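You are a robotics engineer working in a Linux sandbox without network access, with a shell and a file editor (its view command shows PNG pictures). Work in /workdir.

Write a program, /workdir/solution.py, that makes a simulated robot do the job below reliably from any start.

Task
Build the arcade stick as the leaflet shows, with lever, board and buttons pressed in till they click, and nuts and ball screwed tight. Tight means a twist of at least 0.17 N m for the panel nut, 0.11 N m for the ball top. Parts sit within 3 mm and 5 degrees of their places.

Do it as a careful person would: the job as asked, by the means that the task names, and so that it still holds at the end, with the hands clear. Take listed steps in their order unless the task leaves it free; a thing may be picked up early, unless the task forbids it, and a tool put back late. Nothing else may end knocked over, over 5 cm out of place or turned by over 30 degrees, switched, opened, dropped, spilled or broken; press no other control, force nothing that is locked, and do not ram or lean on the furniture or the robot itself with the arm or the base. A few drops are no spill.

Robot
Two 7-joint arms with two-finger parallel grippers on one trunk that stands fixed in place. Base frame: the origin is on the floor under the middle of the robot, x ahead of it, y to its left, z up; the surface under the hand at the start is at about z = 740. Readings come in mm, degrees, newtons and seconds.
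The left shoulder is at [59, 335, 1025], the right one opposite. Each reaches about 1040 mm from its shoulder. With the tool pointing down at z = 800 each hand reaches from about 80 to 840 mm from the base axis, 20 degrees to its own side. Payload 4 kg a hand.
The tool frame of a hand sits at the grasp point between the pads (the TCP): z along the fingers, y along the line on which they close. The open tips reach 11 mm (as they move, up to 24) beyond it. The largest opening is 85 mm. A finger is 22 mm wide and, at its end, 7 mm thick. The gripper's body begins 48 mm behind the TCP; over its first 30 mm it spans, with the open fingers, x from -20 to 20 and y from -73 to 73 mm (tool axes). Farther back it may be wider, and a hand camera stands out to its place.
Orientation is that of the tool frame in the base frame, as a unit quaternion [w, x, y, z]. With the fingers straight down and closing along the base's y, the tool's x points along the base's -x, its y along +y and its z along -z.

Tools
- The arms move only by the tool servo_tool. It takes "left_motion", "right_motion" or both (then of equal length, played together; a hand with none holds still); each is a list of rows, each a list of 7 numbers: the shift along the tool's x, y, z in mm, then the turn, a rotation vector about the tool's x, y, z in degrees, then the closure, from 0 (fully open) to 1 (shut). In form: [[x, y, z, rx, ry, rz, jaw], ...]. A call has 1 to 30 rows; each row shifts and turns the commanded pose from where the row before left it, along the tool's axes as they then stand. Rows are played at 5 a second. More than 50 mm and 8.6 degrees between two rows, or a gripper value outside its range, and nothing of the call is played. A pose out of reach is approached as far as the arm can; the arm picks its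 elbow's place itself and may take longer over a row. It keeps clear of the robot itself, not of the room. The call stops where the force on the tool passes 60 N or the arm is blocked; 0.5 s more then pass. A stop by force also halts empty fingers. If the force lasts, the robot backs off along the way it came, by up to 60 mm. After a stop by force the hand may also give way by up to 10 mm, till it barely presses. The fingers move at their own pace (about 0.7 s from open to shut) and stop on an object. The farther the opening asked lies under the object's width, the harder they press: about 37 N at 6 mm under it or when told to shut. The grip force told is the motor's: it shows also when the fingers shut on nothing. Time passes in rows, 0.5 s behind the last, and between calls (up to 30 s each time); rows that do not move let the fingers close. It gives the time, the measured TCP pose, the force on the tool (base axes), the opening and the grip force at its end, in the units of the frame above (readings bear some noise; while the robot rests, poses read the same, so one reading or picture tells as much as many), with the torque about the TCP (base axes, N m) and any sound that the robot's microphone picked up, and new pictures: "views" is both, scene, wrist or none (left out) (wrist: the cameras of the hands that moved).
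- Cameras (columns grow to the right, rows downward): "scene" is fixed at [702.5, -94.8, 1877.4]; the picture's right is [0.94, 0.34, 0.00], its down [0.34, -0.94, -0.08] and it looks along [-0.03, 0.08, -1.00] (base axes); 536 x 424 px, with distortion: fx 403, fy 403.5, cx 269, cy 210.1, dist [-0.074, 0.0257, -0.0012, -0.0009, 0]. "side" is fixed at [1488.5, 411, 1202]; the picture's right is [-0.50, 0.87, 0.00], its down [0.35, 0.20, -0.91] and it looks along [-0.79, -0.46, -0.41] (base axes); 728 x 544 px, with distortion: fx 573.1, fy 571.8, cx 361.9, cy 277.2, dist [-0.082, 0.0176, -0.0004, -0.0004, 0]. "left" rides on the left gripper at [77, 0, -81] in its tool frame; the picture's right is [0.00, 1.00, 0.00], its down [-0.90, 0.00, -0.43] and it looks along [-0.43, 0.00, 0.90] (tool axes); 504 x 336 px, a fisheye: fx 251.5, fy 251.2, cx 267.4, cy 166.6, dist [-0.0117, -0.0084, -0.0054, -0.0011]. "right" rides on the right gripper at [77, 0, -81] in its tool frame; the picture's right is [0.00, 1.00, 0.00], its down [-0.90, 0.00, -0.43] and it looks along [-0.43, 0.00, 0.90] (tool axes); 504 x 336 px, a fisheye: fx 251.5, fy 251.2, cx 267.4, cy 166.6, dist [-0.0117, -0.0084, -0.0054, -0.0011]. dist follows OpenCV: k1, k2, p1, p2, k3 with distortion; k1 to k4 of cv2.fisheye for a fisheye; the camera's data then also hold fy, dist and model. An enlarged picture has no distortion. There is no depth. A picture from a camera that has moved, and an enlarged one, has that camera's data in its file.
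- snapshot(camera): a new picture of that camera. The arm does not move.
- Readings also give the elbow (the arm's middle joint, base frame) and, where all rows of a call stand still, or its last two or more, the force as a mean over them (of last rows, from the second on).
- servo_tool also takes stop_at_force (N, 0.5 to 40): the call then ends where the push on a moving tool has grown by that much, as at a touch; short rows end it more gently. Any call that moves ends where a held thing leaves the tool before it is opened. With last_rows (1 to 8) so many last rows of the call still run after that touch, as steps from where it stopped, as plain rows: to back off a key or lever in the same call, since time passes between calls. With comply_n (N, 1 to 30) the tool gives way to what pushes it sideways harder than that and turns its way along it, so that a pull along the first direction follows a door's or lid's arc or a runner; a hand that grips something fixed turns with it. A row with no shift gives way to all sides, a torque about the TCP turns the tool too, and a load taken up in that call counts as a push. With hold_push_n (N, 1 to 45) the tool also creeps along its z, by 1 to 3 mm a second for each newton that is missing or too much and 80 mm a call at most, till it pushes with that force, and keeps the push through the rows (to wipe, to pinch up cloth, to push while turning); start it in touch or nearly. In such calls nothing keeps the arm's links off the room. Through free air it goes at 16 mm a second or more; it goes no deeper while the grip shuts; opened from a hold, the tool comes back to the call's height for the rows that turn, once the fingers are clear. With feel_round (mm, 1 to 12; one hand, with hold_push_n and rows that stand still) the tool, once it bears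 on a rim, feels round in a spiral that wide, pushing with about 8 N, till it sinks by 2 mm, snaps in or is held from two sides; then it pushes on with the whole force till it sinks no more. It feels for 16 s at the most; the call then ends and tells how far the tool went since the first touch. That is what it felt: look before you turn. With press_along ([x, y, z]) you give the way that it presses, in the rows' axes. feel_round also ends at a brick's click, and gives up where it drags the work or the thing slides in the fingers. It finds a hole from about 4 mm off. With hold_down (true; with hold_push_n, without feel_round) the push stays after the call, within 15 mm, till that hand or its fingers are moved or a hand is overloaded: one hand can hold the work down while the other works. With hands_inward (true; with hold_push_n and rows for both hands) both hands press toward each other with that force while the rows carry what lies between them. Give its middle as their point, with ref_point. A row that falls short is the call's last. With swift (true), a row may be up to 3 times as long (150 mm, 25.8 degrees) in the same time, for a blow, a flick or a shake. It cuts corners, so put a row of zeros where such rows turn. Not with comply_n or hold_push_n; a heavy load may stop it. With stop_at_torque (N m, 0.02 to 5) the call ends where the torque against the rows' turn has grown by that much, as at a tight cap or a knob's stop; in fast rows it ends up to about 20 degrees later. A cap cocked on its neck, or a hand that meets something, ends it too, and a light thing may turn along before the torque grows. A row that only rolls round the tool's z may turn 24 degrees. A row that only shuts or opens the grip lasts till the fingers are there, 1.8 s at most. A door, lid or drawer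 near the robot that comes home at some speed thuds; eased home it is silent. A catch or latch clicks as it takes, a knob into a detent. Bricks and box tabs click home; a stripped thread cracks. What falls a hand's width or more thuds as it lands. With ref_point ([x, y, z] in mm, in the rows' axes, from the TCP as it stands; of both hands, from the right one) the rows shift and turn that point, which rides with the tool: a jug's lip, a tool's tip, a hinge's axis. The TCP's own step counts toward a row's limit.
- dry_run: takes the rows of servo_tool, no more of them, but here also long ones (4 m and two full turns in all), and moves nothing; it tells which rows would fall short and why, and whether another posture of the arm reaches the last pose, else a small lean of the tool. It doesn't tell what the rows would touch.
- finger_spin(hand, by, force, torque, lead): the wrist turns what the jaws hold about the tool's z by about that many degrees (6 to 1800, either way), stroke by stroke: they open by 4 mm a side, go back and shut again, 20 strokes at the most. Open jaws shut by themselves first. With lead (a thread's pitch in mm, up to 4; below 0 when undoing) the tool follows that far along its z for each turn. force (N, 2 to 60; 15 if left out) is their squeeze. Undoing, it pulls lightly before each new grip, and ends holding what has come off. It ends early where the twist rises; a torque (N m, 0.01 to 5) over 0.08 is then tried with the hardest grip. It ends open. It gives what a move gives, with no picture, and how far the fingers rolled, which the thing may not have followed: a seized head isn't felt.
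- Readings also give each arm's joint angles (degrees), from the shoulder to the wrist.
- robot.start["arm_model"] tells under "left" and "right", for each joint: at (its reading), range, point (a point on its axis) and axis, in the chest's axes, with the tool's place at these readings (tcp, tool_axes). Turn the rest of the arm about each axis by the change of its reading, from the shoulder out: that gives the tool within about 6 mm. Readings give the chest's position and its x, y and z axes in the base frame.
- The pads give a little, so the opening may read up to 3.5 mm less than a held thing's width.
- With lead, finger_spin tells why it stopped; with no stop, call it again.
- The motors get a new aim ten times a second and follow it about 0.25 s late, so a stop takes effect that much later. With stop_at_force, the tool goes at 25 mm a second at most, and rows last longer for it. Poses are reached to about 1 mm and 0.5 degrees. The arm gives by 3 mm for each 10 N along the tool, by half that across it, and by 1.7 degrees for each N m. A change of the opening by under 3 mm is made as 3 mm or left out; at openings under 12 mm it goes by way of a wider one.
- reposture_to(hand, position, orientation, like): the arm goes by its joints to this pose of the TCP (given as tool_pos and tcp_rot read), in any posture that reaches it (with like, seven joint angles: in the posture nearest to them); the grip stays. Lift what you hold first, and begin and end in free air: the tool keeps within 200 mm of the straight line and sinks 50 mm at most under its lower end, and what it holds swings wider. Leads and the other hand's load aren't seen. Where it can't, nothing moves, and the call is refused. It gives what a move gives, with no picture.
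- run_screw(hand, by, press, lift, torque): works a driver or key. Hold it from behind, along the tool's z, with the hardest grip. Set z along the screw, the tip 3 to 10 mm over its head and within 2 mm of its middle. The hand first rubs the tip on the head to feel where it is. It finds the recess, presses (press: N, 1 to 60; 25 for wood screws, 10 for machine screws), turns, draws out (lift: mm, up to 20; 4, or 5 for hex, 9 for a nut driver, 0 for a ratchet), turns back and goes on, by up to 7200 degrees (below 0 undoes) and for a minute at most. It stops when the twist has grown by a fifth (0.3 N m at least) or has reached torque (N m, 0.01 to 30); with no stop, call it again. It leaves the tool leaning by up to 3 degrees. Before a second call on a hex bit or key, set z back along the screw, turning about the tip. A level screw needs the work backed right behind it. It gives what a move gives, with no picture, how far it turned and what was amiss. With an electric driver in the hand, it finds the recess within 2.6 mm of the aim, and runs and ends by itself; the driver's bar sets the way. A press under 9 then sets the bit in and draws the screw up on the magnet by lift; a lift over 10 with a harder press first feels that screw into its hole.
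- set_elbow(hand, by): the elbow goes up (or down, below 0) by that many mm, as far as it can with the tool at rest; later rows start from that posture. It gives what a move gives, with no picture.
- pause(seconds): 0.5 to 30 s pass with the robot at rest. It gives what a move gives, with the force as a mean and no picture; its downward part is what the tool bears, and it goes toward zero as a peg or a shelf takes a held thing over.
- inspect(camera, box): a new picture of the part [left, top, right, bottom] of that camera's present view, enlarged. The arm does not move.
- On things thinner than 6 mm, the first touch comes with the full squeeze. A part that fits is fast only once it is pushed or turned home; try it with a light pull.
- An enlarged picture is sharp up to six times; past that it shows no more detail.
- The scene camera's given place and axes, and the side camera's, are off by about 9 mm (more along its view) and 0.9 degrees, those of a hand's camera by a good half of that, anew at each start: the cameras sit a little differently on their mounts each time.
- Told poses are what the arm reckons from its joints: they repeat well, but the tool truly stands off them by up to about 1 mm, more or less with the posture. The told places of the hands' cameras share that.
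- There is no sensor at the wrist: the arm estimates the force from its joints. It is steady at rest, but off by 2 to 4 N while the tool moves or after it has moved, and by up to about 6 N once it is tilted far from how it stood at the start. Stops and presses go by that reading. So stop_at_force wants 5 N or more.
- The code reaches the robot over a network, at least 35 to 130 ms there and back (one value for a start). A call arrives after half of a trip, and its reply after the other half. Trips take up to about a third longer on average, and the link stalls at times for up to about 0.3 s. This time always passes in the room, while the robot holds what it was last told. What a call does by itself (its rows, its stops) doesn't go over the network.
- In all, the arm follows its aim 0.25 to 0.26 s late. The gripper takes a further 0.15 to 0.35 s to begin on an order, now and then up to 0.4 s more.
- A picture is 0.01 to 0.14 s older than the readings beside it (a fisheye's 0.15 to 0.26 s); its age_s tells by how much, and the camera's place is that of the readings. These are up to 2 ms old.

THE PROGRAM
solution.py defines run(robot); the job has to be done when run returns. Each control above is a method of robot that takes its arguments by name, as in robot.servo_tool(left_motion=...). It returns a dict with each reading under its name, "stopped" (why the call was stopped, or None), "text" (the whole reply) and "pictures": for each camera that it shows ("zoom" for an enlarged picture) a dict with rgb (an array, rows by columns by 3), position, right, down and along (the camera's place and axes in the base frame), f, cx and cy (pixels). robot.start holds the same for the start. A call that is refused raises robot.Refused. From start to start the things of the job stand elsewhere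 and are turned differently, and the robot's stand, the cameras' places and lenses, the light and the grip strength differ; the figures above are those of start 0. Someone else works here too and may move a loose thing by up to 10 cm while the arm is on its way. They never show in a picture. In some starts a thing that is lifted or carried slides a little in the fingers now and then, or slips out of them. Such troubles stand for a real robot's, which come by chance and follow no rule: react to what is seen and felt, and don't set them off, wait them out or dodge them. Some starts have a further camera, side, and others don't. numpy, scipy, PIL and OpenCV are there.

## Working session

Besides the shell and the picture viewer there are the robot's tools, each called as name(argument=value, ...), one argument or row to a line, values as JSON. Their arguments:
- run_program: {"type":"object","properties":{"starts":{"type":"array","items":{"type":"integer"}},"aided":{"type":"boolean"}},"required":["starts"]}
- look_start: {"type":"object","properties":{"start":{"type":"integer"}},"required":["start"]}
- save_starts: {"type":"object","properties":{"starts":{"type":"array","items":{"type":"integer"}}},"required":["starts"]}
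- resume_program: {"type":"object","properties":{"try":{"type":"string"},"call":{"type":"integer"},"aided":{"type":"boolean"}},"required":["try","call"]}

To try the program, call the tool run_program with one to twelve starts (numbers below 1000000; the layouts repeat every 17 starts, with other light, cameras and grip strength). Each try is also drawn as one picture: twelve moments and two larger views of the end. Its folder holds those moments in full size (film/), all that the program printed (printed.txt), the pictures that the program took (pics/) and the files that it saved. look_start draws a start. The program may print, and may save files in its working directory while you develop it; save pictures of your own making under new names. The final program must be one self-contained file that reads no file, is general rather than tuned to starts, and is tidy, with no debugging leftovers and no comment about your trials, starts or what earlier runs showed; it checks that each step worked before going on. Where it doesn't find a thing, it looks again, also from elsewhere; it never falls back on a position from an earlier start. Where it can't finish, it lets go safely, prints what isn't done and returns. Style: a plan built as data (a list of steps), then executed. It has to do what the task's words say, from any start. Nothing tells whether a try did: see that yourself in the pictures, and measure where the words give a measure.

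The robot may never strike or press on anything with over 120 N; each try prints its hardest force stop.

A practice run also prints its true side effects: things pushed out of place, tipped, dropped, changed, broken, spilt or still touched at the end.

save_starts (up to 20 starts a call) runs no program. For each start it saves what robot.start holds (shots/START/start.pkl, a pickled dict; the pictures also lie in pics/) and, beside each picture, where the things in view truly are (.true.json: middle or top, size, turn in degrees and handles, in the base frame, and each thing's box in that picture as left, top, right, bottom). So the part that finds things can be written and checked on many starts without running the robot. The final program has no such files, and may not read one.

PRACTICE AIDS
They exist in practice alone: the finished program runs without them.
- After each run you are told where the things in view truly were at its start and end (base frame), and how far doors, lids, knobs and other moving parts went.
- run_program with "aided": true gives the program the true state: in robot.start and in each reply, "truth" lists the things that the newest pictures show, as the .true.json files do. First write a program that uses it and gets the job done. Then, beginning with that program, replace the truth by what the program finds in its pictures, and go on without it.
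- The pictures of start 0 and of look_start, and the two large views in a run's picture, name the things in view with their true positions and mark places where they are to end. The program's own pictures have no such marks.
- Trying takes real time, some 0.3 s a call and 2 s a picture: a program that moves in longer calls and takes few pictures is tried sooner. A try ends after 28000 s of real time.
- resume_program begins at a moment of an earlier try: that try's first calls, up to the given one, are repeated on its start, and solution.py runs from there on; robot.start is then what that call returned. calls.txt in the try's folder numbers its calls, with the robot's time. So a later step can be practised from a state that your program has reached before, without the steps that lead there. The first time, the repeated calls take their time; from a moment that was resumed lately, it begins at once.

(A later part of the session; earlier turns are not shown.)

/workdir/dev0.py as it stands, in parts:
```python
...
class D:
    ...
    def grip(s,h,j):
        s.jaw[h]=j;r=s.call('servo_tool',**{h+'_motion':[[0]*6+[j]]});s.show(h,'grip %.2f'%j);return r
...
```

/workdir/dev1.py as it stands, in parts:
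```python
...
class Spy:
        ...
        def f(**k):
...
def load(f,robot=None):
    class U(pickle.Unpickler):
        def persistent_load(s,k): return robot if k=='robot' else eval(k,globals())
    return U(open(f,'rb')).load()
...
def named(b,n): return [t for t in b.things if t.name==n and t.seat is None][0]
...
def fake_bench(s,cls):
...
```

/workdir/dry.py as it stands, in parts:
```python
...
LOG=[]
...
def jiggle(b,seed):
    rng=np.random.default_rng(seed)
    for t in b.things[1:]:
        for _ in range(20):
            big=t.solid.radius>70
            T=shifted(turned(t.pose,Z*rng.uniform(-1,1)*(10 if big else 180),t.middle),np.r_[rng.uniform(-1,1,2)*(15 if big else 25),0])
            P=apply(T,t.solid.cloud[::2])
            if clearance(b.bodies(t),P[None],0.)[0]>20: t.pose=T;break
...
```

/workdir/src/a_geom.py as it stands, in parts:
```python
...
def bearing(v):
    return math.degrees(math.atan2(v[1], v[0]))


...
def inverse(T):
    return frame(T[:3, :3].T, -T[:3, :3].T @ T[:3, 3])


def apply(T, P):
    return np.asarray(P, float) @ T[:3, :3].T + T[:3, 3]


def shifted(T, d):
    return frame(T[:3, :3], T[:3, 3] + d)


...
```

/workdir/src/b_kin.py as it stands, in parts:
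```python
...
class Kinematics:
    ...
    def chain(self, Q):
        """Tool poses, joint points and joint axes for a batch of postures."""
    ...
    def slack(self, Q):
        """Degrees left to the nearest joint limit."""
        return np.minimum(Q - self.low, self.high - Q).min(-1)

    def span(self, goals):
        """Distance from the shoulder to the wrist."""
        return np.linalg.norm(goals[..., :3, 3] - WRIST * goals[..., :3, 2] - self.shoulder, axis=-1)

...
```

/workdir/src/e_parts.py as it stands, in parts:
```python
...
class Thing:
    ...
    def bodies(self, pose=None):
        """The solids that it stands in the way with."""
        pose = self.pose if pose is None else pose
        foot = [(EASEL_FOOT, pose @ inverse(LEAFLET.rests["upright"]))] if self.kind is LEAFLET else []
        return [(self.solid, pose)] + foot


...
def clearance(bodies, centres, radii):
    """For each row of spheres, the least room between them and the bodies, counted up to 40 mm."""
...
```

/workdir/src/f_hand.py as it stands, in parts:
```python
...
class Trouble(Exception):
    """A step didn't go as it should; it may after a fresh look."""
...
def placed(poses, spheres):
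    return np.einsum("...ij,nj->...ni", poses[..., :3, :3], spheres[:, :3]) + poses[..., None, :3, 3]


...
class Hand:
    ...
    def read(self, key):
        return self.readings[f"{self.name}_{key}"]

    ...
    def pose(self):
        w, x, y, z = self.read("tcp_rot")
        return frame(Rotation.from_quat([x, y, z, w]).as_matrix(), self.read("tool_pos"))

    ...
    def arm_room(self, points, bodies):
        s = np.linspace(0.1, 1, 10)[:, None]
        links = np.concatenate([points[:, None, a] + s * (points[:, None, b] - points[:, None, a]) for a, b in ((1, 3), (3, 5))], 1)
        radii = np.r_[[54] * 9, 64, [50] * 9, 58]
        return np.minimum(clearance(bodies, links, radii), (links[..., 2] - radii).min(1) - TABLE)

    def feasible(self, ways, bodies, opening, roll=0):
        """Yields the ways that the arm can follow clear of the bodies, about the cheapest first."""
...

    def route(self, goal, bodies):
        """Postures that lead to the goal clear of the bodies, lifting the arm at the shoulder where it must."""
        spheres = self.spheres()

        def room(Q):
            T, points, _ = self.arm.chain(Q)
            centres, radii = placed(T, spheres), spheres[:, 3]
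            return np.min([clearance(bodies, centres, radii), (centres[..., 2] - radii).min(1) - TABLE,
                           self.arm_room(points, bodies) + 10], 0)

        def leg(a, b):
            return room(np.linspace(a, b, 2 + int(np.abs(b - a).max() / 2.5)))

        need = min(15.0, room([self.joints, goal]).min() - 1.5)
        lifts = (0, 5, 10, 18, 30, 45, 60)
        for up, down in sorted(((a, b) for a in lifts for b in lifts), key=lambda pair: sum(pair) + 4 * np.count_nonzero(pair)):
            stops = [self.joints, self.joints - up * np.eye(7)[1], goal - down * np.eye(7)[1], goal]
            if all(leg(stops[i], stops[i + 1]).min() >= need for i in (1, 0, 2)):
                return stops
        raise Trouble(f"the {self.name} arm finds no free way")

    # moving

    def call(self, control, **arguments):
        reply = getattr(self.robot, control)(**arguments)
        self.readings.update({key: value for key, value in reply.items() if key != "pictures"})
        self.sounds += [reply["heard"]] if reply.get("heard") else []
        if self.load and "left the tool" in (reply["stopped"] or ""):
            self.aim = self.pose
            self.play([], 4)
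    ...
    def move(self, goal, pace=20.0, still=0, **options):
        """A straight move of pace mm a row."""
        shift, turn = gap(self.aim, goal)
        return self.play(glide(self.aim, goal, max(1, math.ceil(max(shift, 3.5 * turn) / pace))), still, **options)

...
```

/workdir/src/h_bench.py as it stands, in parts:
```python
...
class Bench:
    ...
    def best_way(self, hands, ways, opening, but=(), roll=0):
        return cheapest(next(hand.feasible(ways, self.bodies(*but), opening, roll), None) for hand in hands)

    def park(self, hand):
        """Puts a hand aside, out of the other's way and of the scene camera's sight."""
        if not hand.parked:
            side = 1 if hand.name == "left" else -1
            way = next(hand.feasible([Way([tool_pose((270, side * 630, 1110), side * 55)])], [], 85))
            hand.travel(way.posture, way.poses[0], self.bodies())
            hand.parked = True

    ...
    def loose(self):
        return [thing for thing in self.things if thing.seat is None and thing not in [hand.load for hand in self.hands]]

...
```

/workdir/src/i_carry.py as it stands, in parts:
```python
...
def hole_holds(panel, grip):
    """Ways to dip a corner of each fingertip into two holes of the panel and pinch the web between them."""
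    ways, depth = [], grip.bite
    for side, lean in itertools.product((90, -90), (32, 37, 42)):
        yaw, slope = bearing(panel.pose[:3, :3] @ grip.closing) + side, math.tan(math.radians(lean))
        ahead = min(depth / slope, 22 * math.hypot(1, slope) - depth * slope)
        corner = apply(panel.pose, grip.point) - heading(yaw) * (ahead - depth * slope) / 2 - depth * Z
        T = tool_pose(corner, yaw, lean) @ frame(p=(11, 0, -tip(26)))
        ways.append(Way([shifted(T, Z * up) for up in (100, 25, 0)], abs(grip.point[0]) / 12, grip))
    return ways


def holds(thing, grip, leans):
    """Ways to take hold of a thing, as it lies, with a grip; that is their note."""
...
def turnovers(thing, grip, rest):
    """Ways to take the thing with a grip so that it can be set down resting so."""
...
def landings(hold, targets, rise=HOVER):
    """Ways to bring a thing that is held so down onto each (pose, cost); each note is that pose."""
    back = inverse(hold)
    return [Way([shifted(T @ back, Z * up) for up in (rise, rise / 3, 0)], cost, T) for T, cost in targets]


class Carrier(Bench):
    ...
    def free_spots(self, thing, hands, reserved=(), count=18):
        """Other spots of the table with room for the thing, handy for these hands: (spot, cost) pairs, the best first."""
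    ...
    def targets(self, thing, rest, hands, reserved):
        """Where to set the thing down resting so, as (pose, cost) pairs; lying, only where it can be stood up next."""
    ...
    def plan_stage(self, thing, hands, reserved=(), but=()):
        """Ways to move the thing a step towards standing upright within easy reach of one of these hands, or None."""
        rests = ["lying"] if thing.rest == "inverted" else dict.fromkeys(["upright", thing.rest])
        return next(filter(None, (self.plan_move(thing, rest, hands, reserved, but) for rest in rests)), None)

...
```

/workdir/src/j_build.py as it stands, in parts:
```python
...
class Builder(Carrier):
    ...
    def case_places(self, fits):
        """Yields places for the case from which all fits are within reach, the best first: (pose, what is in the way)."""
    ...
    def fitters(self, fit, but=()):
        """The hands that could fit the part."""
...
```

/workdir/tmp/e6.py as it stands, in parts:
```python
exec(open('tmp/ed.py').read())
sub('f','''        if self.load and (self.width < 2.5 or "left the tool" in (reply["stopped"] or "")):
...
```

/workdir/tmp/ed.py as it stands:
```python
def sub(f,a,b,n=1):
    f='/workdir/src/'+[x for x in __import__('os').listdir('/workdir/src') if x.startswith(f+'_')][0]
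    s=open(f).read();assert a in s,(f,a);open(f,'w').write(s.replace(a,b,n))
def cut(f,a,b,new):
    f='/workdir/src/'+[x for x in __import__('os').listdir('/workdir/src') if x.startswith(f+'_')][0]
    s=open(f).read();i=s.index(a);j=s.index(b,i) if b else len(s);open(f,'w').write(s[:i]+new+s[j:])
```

View /workdir/tmp/m.png

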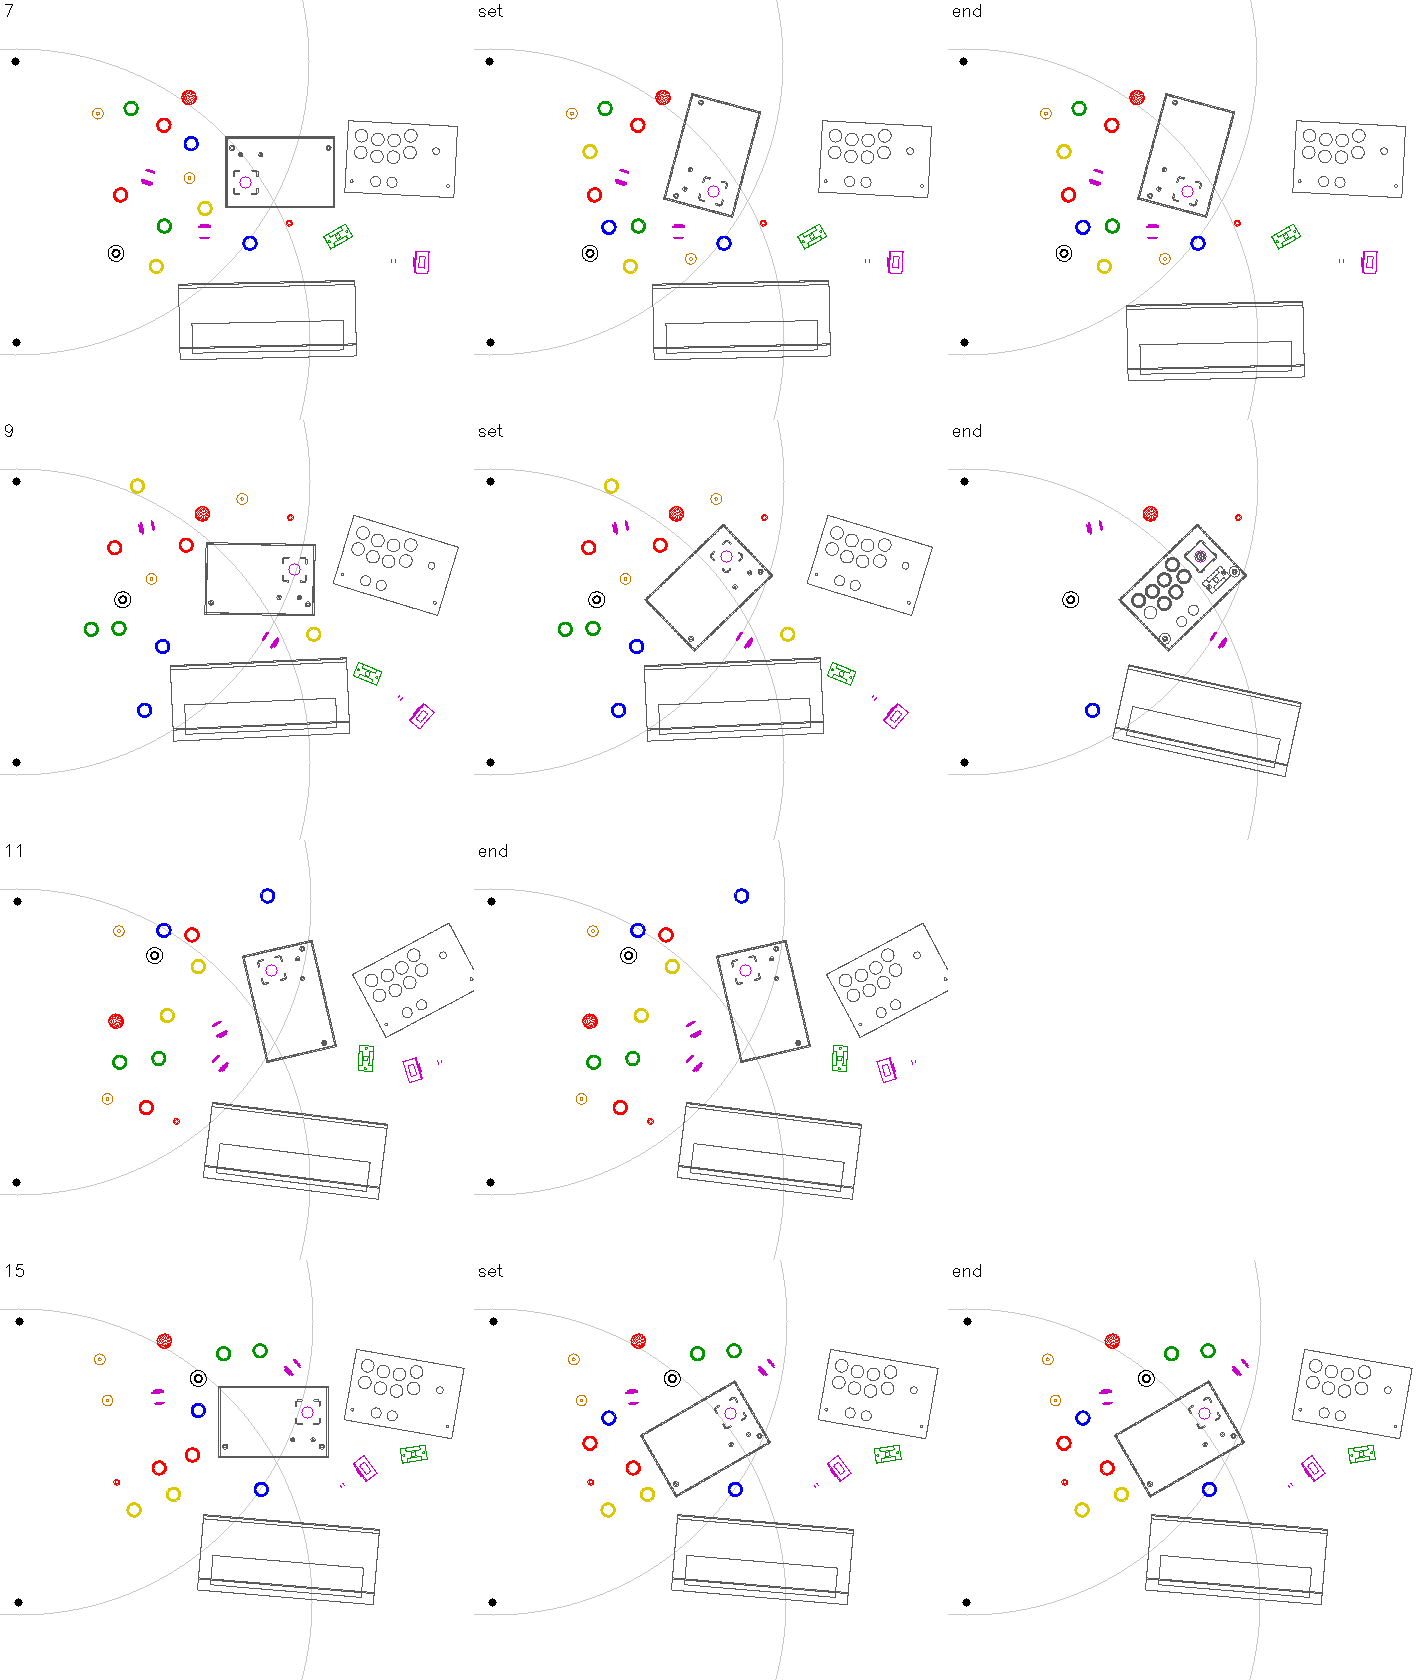

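```bash
cd /workdir && cat > tmp/d1.py <<'E'
__name__='x'
exec(open('/workdir/dry.py').read())
TRIES=1
def upto(s):
    LOG.clear();b=fake_bench(s,Dry);b.robot.Refused=Refused
    if s>=17: jiggle(b,s)
    for h in b.hands: h.bench=b
    for h in b.hands: h.move(shifted(h.aim,Z*max(0,1070-h.pose[2,3])));b.park(h)
    try:
        for st in PLAN[1:]: b.now=st.what;st.action(b,*st.arguments)
    except Trouble as e: print(s,b.now,e,[f.name for f in traceback.extract_tb(e.__traceback__)])
    return b,st
def count(b,t,but=()):
    for g in t.kind.grips+t.kind.pinches:
        for rest in dict.fromkeys(('upright',t.rest)):
            if rest!=t.rest and g not in t.kind.grips: continue
            ways=turnovers(t,g,rest)
            n=[len(list(h.feasible(ways,b.bodies(t,*but),g.opening))) for h in b.hands]
            if sum(n): print('  ',np.round(g.point),np.round(g.closing,1) if g.closing is not None else None,rest,len(ways),n)
E
cat > tmp/d2.py <<'E'
exec(open('tmp/d1.py').read())
for s in (7,15):
    b,st=upto(s);t=named(b,'lever');print(t.middle,bearing(t.pose[:3,2]));count(b,t)
    for o in b.loose():
        if o is not t and np.linalg.norm(o.middle-t.middle)<450:
            p=b.plan_stage(t,b.hands,(),[o]);print(' without',o.name,round(np.linalg.norm(o.middle-t.middle)),bool(p),bool(o.solid.radius<70 and b.plan_stage(o,b.hands)))
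b,st=upto(11);h=b.hands[0];p=b.panel;print(p.middle,bearing(p.pose[:3,0]))
for g in PANEL.grips:
    print([len(list(h.feasible(holds(p,g,[0]),b.bodies(p),g.opening))) for h in b.hands],[h.arm.span(np.array(w.poses)).max().round() for h in b.hands for w in holds(p,g,[0])])
print(len(list(b.case_places(st.arguments[0]))))
b,st=upto(9);h=b.hands[0];print(h.joints,h.pose[:3,3],h.load and h.load.name)
E
OMP_NUM_THREADS=1 python3 tmp/d2.py
```

```text
7 fit the lever no arm can get at the lever ['upto', 'click', 'insert', 'bring_over', 'fetch', 'stage', 'shift_easel']
[ 995. -142.  766.] 177.0
   [ 0  0 29] [0. 1. 0.] upright 4 [0, 3]
   [ 0  0 29] [0. 1. 0.] lying 22 [0, 3]
   [ 0  0 18] [0. 1. 0.] upright 4 [0, 2]
   [ 0  0 18] [0. 1. 0.] lying 22 [0, 2]
   [-4  0 16] [ 0.  -1.   0.3] lying 22 [0, 3]
   [ 0  0 52] [0. 1. 0.] lying 14 [0, 4]
 without leaflet 397 False False
 without panel 245 False False
 without board 182 False True
 without sleeve 301 False True
 without blue button 384 False True
15 fit the lever no arm can get at the lever ['upto', 'click', 'insert', 'bring_over', 'fetch', 'stage', 'shift_easel']
[866. -32. 766.] -143.0
   [ 0  0 29] [0. 1. 0.] lying 22 [0, 3]
   [ 0  0 18] [0. 1. 0.] upright 4 [0, 1]
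   [ 0  0 18] [0. 1. 0.] lying 22 [0, 4]
   [-4  0 16] [0.  1.  0.3] lying 22 [0, 6]
   [-4  0 16] [0.  0.9 0.5] lying 22 [5, 6]
   [-4  0 16] [0.  0.7 0.7] lying 21 [4, 4]
   [-4  0 16] [0.  0.5 0.9] lying 19 [3, 0]
   [-4  0 16] [ 0.  -1.   0.3] lying 22 [0, 1]
   [-17   0  16] [0. 0. 1.] lying 22 [5, 0]
   [ 0  0 52] [0. 1. 0.] lying 14 [0, 4]
 without leaflet 268 True False
 without case 309 True False
 without panel 226 True False
 without board 148 True False
 without dust cover 441 True True
 without yellow button 436 True True
 without green button 428 True True
 without blue button 228 True True
 without small button 298 True True
 without green button 375 True True
11 set the case out there is no place for the case within the arms' reach ['upto', 'set_out', 'choose_place']
[1013.  147.  754.] -152.0
[0, 0] [np.float64(841.0), np.float64(823.0), np.float64(806.0), np.float64(1113.0), np.float64(1131.0), np.float64(1148.0), np.float64(924.0), np.float64(900.0), np.float64(878.0), np.float64(1267.0), np.float64(1288.0), np.float64(1308.0)]
[0, 0] [np.float64(823.0), np.float64(805.0), np.float64(789.0), np.float64(1087.0), np.float64(1105.0), np.float64(1121.0), np.float64(886.0), np.float64(861.0), np.float64(839.0), np.float64(1228.0), np.float64(1249.0), np.float64(1269.0)]
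[0, 0] [np.float64(796.0), np.float64(780.0), np.float64(764.0), np.float64(1055.0), np.float64(1072.0), np.float64(1088.0), np.float64(847.0), np.float64(823.0), np.float64(800.0), np.float64(1189.0), np.float64(1210.0), np.float64(1230.0)]
[0, 0] [np.float64(766.0), np.float64(750.0), np.float64(735.0), np.float64(1019.0), np.float64(1036.0), np.float64(1052.0), np.float64(808.0), np.float64(784.0), np.float64(761.0), np.float64(1150.0), np.float64(1171.0), np.float64(1191.0)]
551
9 fit the blue button the left arm finds no free way ['upto', 'click', 'insert', 'bring_over', 'fetch', 'take', 'take', 'go', 'travel', 'route']
[33.57 33.03 -0.45 88.25  0.28 58.72 79.89] [472.8   51.3  904.93] None
```

```bash
cd /workdir && cat > tmp/e7.py <<'E'
exec(open('tmp/ed.py').read())
cut('f','    def route(self, goal, bodies):','    # moving','''    def route(self, goal, bodies):
        """Postures that lead to the goal clear of the bodies: lifting the arm at the shoulder, or else by a detour."""
        spheres = self.spheres()

        def room(Q):
            T, points, _ = self.arm.chain(Q)
            centres, radii = placed(T, spheres), spheres[:, 3]
            return np.min([clearance(bodies, centres, radii), (centres[..., 2] - radii).min(1) - TABLE,
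                           self.arm_room(points, bodies) + 10], 0)

        def clear(a, b, need):
            return self.arm.slack(b) > 3 and room(np.linspace(a, b, 2 + int(np.abs(b - a).max() / 2.5))).min() >= need

        ends, lifts = room([self.joints, goal]).min() - 1.5, (0, 5, 10, 18, 30, 45, 60)
        pairs = sorted(itertools.product(lifts, lifts), key=lambda pair: sum(pair) + 4 * np.count_nonzero(pair))
        plain = [-np.outer(pair, np.eye(7)[1]) for pair in pairs]
        detours = np.random.default_rng(0).uniform(-1, 1, (300, 2, 7)) * (25, 25, 15, 25, 15, 25, 0) - 15 * np.eye(7)[1]
        detours = sorted(detours, key=np.linalg.norm)
        for need, (up, down) in itertools.product((min(15, ends), min(5, ends - 1)), plain + detours):
            stops = [self.joints, self.joints + up, goal + down, goal]
            if all(clear(stops[i], stops[i + 1], need) for i in (2, 0, 1)):
                return stops
        raise Trouble(f"the {self.name} arm finds no free way")

''')
sub('i','itertools.product((90, -90), (32, 37, 42))','itertools.product((90, -90), (32, 37, 42, 47, 52))')
sub('i','abs(grip.point[0]) / 12, grip))','abs(grip.point[0]) / 12 + max(0, lean - 42), grip))')
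E
python3 tmp/e7.py
cat > tmp/d2.py <<'E'
exec(open('tmp/d1.py').read())
for s in (7,15):
    b,st=upto(s);t=named(b,'lever');hands=b.fitters(st.arguments[0]);print([h.name for h in hands])
    sp=b.free_spots(t,hands);print([(int(p[0]),int(p[1]),round(c,1)) for p,c in sp])
    for rest in ('upright','lying'):
        T=b.targets(t,rest,hands,());print(rest,len(T),sorted({(int(apply(P,t.solid.middle)[0]),int(apply(P,t.solid.middle)[1])) for P,c in T}))
        for g in t.kind.grips+(t.kind.pinches if rest=='lying' else []):
            for h in b.hands:
                ws=list(h.feasible(turnovers(t,g,rest),b.bodies(t),g.opening))
                if ws: print('  ',h.name,np.round(g.point),[(round(math.degrees(math.acos(-w.poses[-1][2,2]))),bool(b.best_way([h],landings(inverse(w.poses[-1])@t.pose,T),g.opening,[t]))) for w in ws])
for s in (9,11): upto(s)
E
OMP_NUM_THREADS=1 python3 tmp/d2.py
```

```text
7 fit the lever no arm can get at the lever ['upto', 'click', 'insert', 'bring_over', 'fetch', 'stage', 'shift_easel']
['left', 'right']
[]
upright 0 []
   right [ 0  0 29] [(68, False), (63, False), (57, False)]
   right [ 0  0 18] [(68, False), (63, False)]
lying 0 []
   right [ 0  0 29] [(57, False), (63, False), (68, False)]
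   right [ 0  0 18] [(63, False), (68, False)]
   right [-4  0 16] [(57, False), (63, False), (68, False)]
   right [ 0  0 52] [(50, False), (57, False), (63, False), (68, False)]
15 fit the lever no arm can get at the lever ['upto', 'click', 'insert', 'bring_over', 'fetch', 'stage', 'shift_easel']
['left']
[]
upright 0 []
   right [ 0  0 18] [(57, False)]
lying 0 []
   right [ 0  0 29] [(42, False), (33, False), (50, False)]
   right [ 0  0 18] [(42, False), (33, False), (50, False), (57, False)]
   right [-4  0 16] [(42, False), (33, False), (50, False), (57, False), (63, False), (68, False)]
   left [-4  0 16] [(50, False), (42, False), (57, False), (63, False), (68, False)]
   right [-4  0 16] [(42, False), (50, False), (33, False), (57, False), (63, False), (68, False)]
   left [-4  0 16] [(42, False), (50, False), (57, False), (63, False)]
   right [-4  0 16] [(42, False), (50, False), (57, False), (63, False)]
   left [-4  0 16] [(42, False), (50, False), (33, False)]
   right [-4  0 16] [(42, False)]
   left [-17   0  16] [(42, False), (50, False), (57, False), (63, False), (68, False)]
   right [ 0  0 52] [(33, False), (42, False), (28, False), (50, False)]
```

```bash
cd /workdir && wc -l src/*.py && cat src/i_carry.py
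```

```text
   94 src/a_geom.py
   83 src/b_kin.py
  134 src/c_shot.py
  232 src/d_solid.py
  133 src/e_parts.py
  294 src/f_hand.py
  153 src/g_sight.py
  225 src/h_bench.py
  268 src/i_carry.py
  308 src/j_build.py
   42 src/k_plan.py
 1966 total


# ---------------------------------------------------------------- taking things and putting them down

LEANS = (0, 12, 24, 33, 42, 50, 57, 63, 68, -15, -28)


def hole_holds(panel, grip):
    """Ways to dip a corner of each fingertip into two holes of the panel and pinch the web between them."""
    ways, depth = [], grip.bite
    for side, lean in itertools.product((90, -90), (32, 37, 42, 47, 52)):
        yaw, slope = bearing(panel.pose[:3, :3] @ grip.closing) + side, math.tan(math.radians(lean))
        ahead = min(depth / slope, 22 * math.hypot(1, slope) - depth * slope)
        corner = apply(panel.pose, grip.point) - heading(yaw) * (ahead - depth * slope) / 2 - depth * Z
        T = tool_pose(corner, yaw, lean) @ frame(p=(11, 0, -tip(26)))
        ways.append(Way([shifted(T, Z * up) for up in (100, 25, 0)], abs(grip.point[0]) / 12 + max(0, lean - 42), grip))
    return ways


def holds(thing, grip, leans):
    """Ways to take hold of a thing, as it lies, with a grip; that is their note."""
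    if thing.kind is PANEL:
        return hole_holds(thing, grip)
    if grip.closing is not None:
        across = thing.pose[:3, :3] @ grip.closing
        step = 90 if thing.kind.period == 90 and thing.rest == "upright" else 180
        yaws = bearing(across) + 90 + np.arange(0, 360, step) if abs(across[2]) < 0.2 else []
    else:
        yaws = bearing(thing.pose[:3, 2]) + np.array([0, 180]) if thing.rest == "lying" else range(0, 360, 15)
    ways, spheres = [], hand_spheres(grip.opening)
    for yaw, lean in itertools.product(yaws, leans):
        T = backed(tool_pose(apply(thing.pose, grip.point), yaw, lean), tip(grip.width) - grip.bite)
        short = max(0, TABLE + 3.4 - apply(T, [(x, 0, tip(grip.width)) for x in (-11, 11)])[:, 2].min())
        T = shifted(T, short * (Z + 0.7 * T[:3, 2] * (1, 1, 0)))
        ways.append(Way([shifted(backed(T, HOVER - 20), Z * 20), backed(T, 30), T], abs(lean) / 12, grip))
    if not ways:
        return ways
    room = clearance(thing.bodies(), placed(np.array([way.poses for way in ways]), spheres), spheres[:, 3]).min(1)
    return [way for way, free in zip(ways, room > 1) if free]


def turnovers(thing, grip, rest):
    """Ways to take the thing with a grip so that it can be set down resting so."""
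    ways = []
    for way in holds(thing, grip, LEANS):
        after = thing.kind.rests[rest] @ inverse(thing.pose) @ way.poses[-1]
        lean = math.degrees(math.atan2(after[2, 0], -after[2, 2]))
        if abs(after[2, 1]) < 0.2 and -36 < lean < 70:
            ways.append(Way(way.poses, way.cost + abs(lean) / 12 + 4 * (grip.point not in [g.point for g in thing.kind.grips]), grip))
    return ways


def landings(hold, targets, rise=HOVER):
    """Ways to bring a thing that is held so down onto each (pose, cost); each note is that pose."""
    back = inverse(hold)
    return [Way([shifted(T @ back, Z * up) for up in (rise, rise / 3, 0)], cost, T) for T, cost in targets]


class Carrier(Bench):
    """Takes things, and moves them to where they can be taken better."""

    def take(self, way, thing):
        """Looks at the thing, takes it the given way and lifts it. Doesn't where it lies other than was planned."""
        hand, grip, planned = way.hand, way.note, thing.pose
        self.go(way)
        hand.open_to(85)
        self.locate(hand, thing)
        change = thing.pose @ inverse(planned)
        hover, near, goal = [change @ T for T in way.poses]
        if gap(goal, way.poses[-1])[0] > 10 or gap(thing.pose, planned)[1] > 10:
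            return False
        hand.open_to(grip.opening)
        hand.move(near)
        if hand.move(goal, 5, 1, stop_at_force=12)["stopped"]:
            hand.move(hover)
            raise Trouble(f"the fingers met something at the {thing.name}")
        hand.open_to(0)
        trace("took", thing.name, hand.width, grip.width)
        if not 0.45 * grip.width < hand.width < grip.width + 3:
            hand.open_to(grip.opening)
            hand.move(hover)
            raise Trouble(f"the fingers missed the {thing.name}")
        hold = inverse(hand.pose) @ thing.pose
        hand.source = way.posture
        hand.load, hand.grip, hand.hold = thing, grip, shifted(hold, -Y * apply(hold, grip.point)[1])
        hand.move(shifted(hand.aim, Z * max(HOVER, hover[2, 3] - goal[2, 3])), 12)
        return True

    def put(self, way):
        """Sets the load down the given way and leaves it."""
        hand, thing = way.hand, way.hand.load
        self.go(way)
        self.check_load(hand)
        goal = way.note @ inverse(hand.hold)
        hand.move(shifted(goal, Z * 15))
        hand.move(shifted(goal, -Z * 8), 3, 1, stop_at_force=7)
        hand.release(hand.grip.opening)
        thing.pose = way.note
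        thing.visited.append(thing.middle)
        hand.move(backed(hand.aim, 35), 10)
        hand.move(shifted(hand.aim, Z * 45))

    def put_back(self, hand):
        """Sets the load down where it was taken from, or else anywhere on the table."""
        thing = hand.load
        self.check_load(hand)
        places = [(thing.pose, 0)]
        if thing.kind is not PANEL:
            places += [(T, cost + 20) for T, cost in self.targets(thing, thing.rest, [hand], ())]
        way = self.best_way([hand], landings(hand.hold, places), hand.grip.opening)
        self.put(way or Way(landings(hand.hold, places)[0].poses, 0, thing.pose, hand, hand.source))

    def clear_hands(self):
        """Lifts the hands off whatever they were at, and empties them."""
        for hand in self.hands:
            if not hand.parked:
                hand.opening = hand.opening if hand.load else max(hand.opening, hand.width)
                hand.move(shifted(hand.aim, Z * np.clip(TABLE + 190 - hand.pose[2, 3], 0, HOVER)), 10)
                if hand.load:
                    self.put_back(hand)

    def free_spots(self, thing, hands, reserved=(), count=18):
        """Other spots of the table with room for the thing, handy for these hands: (spot, cost) pairs, the best first."""
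        grid = np.array([(x, y, TABLE) for x in range(250, 800, 15) for y in range(-450, 450, 15)], float)
        grid = grid[[cv2.pointPolygonTest(self.table, p[:2].tolist(), False) > 0 for p in grid]]
        home = [] if self.leaflet_home is None else self.leaflet.bodies(self.leaflet_home)
        room = clearance([*self.bodies(thing), *home, *reserved], (grid + Z * 10)[:, None], 45.0) + 45 - thing.kind.solid.radius
        far = {hand: np.linalg.norm((grid - hand.arm.shoulder)[:, :2], axis=1) for hand in self.hands}
        handy = np.min([np.where((300 < far[hand]) & (far[hand] < 700), np.abs(far[hand] - 520) / 80, np.inf) for hand in hands], 0)
        cost = np.where(room > 10, 120 / np.maximum(room, 1), np.inf) + handy + np.maximum(np.maximum(*far.values()) - 650, 0) / 60
        for spot in thing.visited:
            cost += 6 * (np.linalg.norm((grid - spot)[:, :2], axis=1) < 50)
        spots = []
        while len(spots) < count and np.isfinite(cost.min()):
            i = cost.argmin()
            spots.append((grid[i], cost[i]))
            cost = np.where(np.linalg.norm(grid - grid[i], axis=1) < 50, np.inf, cost)
        return spots

    def targets(self, thing, rest, hands, reserved):
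        """Where to set the thing down resting so, as (pose, cost) pairs; lying, only where it can be stood up next."""
        model = Thing(thing.name, thing.kind, pose=resting(thing.kind, rest, (0, 0, TABLE), 360)[0])
        places = [(flat(*spot[:2], 0, yaw), cost) for spot, cost in self.free_spots(thing, hands, reserved) for yaw in range(0, 360, 30)]
        if rest == "upright":
            return [(P @ model.pose, cost) for P, cost in places]
        grip, costs = thing.kind.grips[0], {}
        onward = turnovers(model, grip, "upright")
        ways = [Way([P @ T for T in way.poses], cost + way.cost, i) for i, (P, cost) in enumerate(places) for way in onward]
        for hand in self.hands:
            for way in itertools.islice(hand.feasible(ways, self.bodies(thing), grip.opening), 150):
                costs[way.note] = min(costs.get(way.note, np.inf), way.cost + 2 * (hand not in hands))
        return [(places[i][0] @ model.pose, cost) for i, cost in costs.items()]

    def plan_move(self, thing, rest, hands, reserved, but):
        """The best pair of ways to take the thing and set it down resting so, or None."""
        pairs, targets = [], None
        for grip in thing.kind.grips + (thing.kind.pinches if rest == thing.rest else []):
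            ways = turnovers(thing, grip, rest)
            for hand in self.hands:
                for way in itertools.islice(hand.feasible(ways, self.bodies(thing, *but), grip.opening), 3):
                    targets = self.targets(thing, rest, hands, reserved) if targets is None else targets
                    hold = inverse(way.poses[-1]) @ thing.pose
                    down = self.best_way([hand], landings(hold, targets), grip.opening, [thing])
                    if down:
                        pairs.append((way.cost + down.cost, way, down))
                        break
        return min(pairs, key=lambda pair: pair[0])[1:] if pairs else None

    def plan_stage(self, thing, hands, reserved=(), but=()):
        """Ways to move the thing a step towards standing upright within easy reach of one of these hands, or None."""
        rests = ["lying"] if thing.rest == "inverted" else dict.fromkeys(["upright", thing.rest])
        return next(filter(None, (self.plan_move(thing, rest, hands, reserved, but) for rest in rests)), None)

    def stage(self, thing, hands, reserved=()):
        """Moves the thing so; where no arm gets at it, moves something out of the way instead."""
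        near = [other for other in self.loose() if other is not thing and other.pose is not None
                and other.solid.radius < 70 and np.linalg.norm(other.middle - thing.middle) < 170]
        near.sort(key=lambda other: np.linalg.norm(other.middle - thing.middle))
        plan = self.plan_stage(thing, hands, reserved)
        if plan:
            return self.shift(thing, *plan)
        if self.plan_stage(thing, hands, reserved, near):
            needed = list(near)
            for other in reversed(near):
                if self.plan_stage(thing, hands, reserved, [t for t in needed if t is not other]):
                    needed.remove(other)
            for other in needed:
                plan = self.plan_stage(other, self.hands, [*reserved, (Solid(sphere=150), frame(p=thing.middle))])
                if plan:
                    return self.shift(other, *plan)
        self.shift_easel(thing, lambda: self.plan_stage(thing, hands, reserved, near))

    def shift(self, thing, way, down):
        trace("stage", thing.name, way.hand.name, way.note[2], way.poses[-1][:3, 2], down.poses[-1][:3, 2], down.note[:3, 3])
        if self.take(way, thing):
            self.put(self.best_way([way.hand], landings(way.hand.hold, [(down.note, 0)]), way.note.opening) or down)

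    # things that are slid, not lifted

    def plan_slide(self, thing, goal, pinches, but=()):
        """The best way to pinch a thing at one of these tool poses in its own frame and slide it to the goal."""
        path = [between(thing.pose, goal, s) for s in np.linspace(0, 1, 5)]
        ways = []
        for P, cost in pinches:
            held = [T @ P for T in path]
            ways.append(Way([backed(held[0], HOVER), *held, backed(held[-1], HOVER)], cost, goal))
        return self.best_way(self.hands, ways, 40, [thing, *but])

    def slide(self, way, thing):
        hand, pinch = way.hand, inverse(thing.pose) @ way.poses[1]
        self.go(way)
        if thing is self.case:
            hand.open_to(85)
            self.locate(hand, thing)
        hand.open_to(40)
        hand.move(backed(thing.pose @ pinch, 45))
        if hand.move(thing.pose @ pinch, 5, 1, stop_at_force=10)["stopped"]:
            hand.move(backed(hand.aim, HOVER))
            raise Trouble(f"the fingers met something at the {thing.name}")
        hand.open_to(0)
        trace("pinched", thing.name, hand.width, hand.force)
        if 1 < hand.width < 7:
            shift, turn = gap(thing.pose, way.note)
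            path = [between(thing.pose, way.note, s) for s in np.linspace(0, 1, 2 + int(shift / 5 + turn / 2))]
            hand.play([shifted(T @ pinch, Z) for T in path], 1, stop_at_force=30)
            T = hand.pose @ inverse(pinch)
            thing.pose = flat(*T[:2, 3], TABLE, bearing(T[:3, 0])) @ thing.kind.rests["upright"]
        hand.open_to(40)
        hand.move(backed(hand.aim, HOVER), 10)
        if gap(thing.pose, way.note)[0] > 10:
            raise Trouble(f"the {thing.name} did not slide")
        if thing is self.case:
            hand.open_to(85)
            self.locate(hand, thing, 35)

    def shift_easel(self, thing, helps):
        """Slides the leaflet's easel a little away, by as much as helps to get at the thing."""
        now = self.leaflet.pose
        home = now if self.leaflet_home is None else self.leaflet_home
        for turn in (0, -15):
            self.leaflet.pose = goal = turned(shifted(home, -Y * 50), Z * turn, home[:3, 3] - Y * 130)
            worth = (gap(goal, now)[0] > 12 or gap(goal, now)[1] > 5) and helps()
            self.leaflet.pose = now
            way = worth and self.plan_slide(self.leaflet, goal, EASEL_PINCHES)
            if way:
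                self.leaflet_home = home
                return self.slide(way, self.leaflet)
        raise Trouble(f"no arm can get at the {thing.name}")

    def restore_easel(self):
        if self.leaflet_home is not None:
            way = self.plan_slide(self.leaflet, self.leaflet_home, EASEL_PINCHES)
            if not way:
                raise Trouble("no arm gets at the leaflet")
            self.slide(way, self.leaflet)


def edge_pinch(point, across, down, lean, depth):
    """The tool pose that pinches an edge at a point, the tips depth past it, leaning in the wall's plane."""
    R = np.column_stack([np.cross(across, down), across, down]) @ rot(Y * lean)
    return backed(frame(R, point), tip(4) - depth)


EASEL_PINCHES = [(edge_pinch((x, -1.5, 305), side * Y, -Z, lean, 24), abs(x) / 12 + abs(lean) / 20)
                 for x in (-70, -40, -10) for side in (1, -1) for lean in (-35, -18, 0, 18, 35)]
CASE_PINCHES = [(edge_pinch((x, y, RIM), side * across, -Z, lean, 21), math.hypot(x, y) / 30 + abs(lean) / 10)
                for x, y, across in [(x, y, Y) for x in (-50, 0, 50) for y in (-83.5, 83.5)] + [(-128.5, 0, X), (128.5, 0, X)]
                for side in (1, -1) for lean in (-20, 0, 20)]
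```

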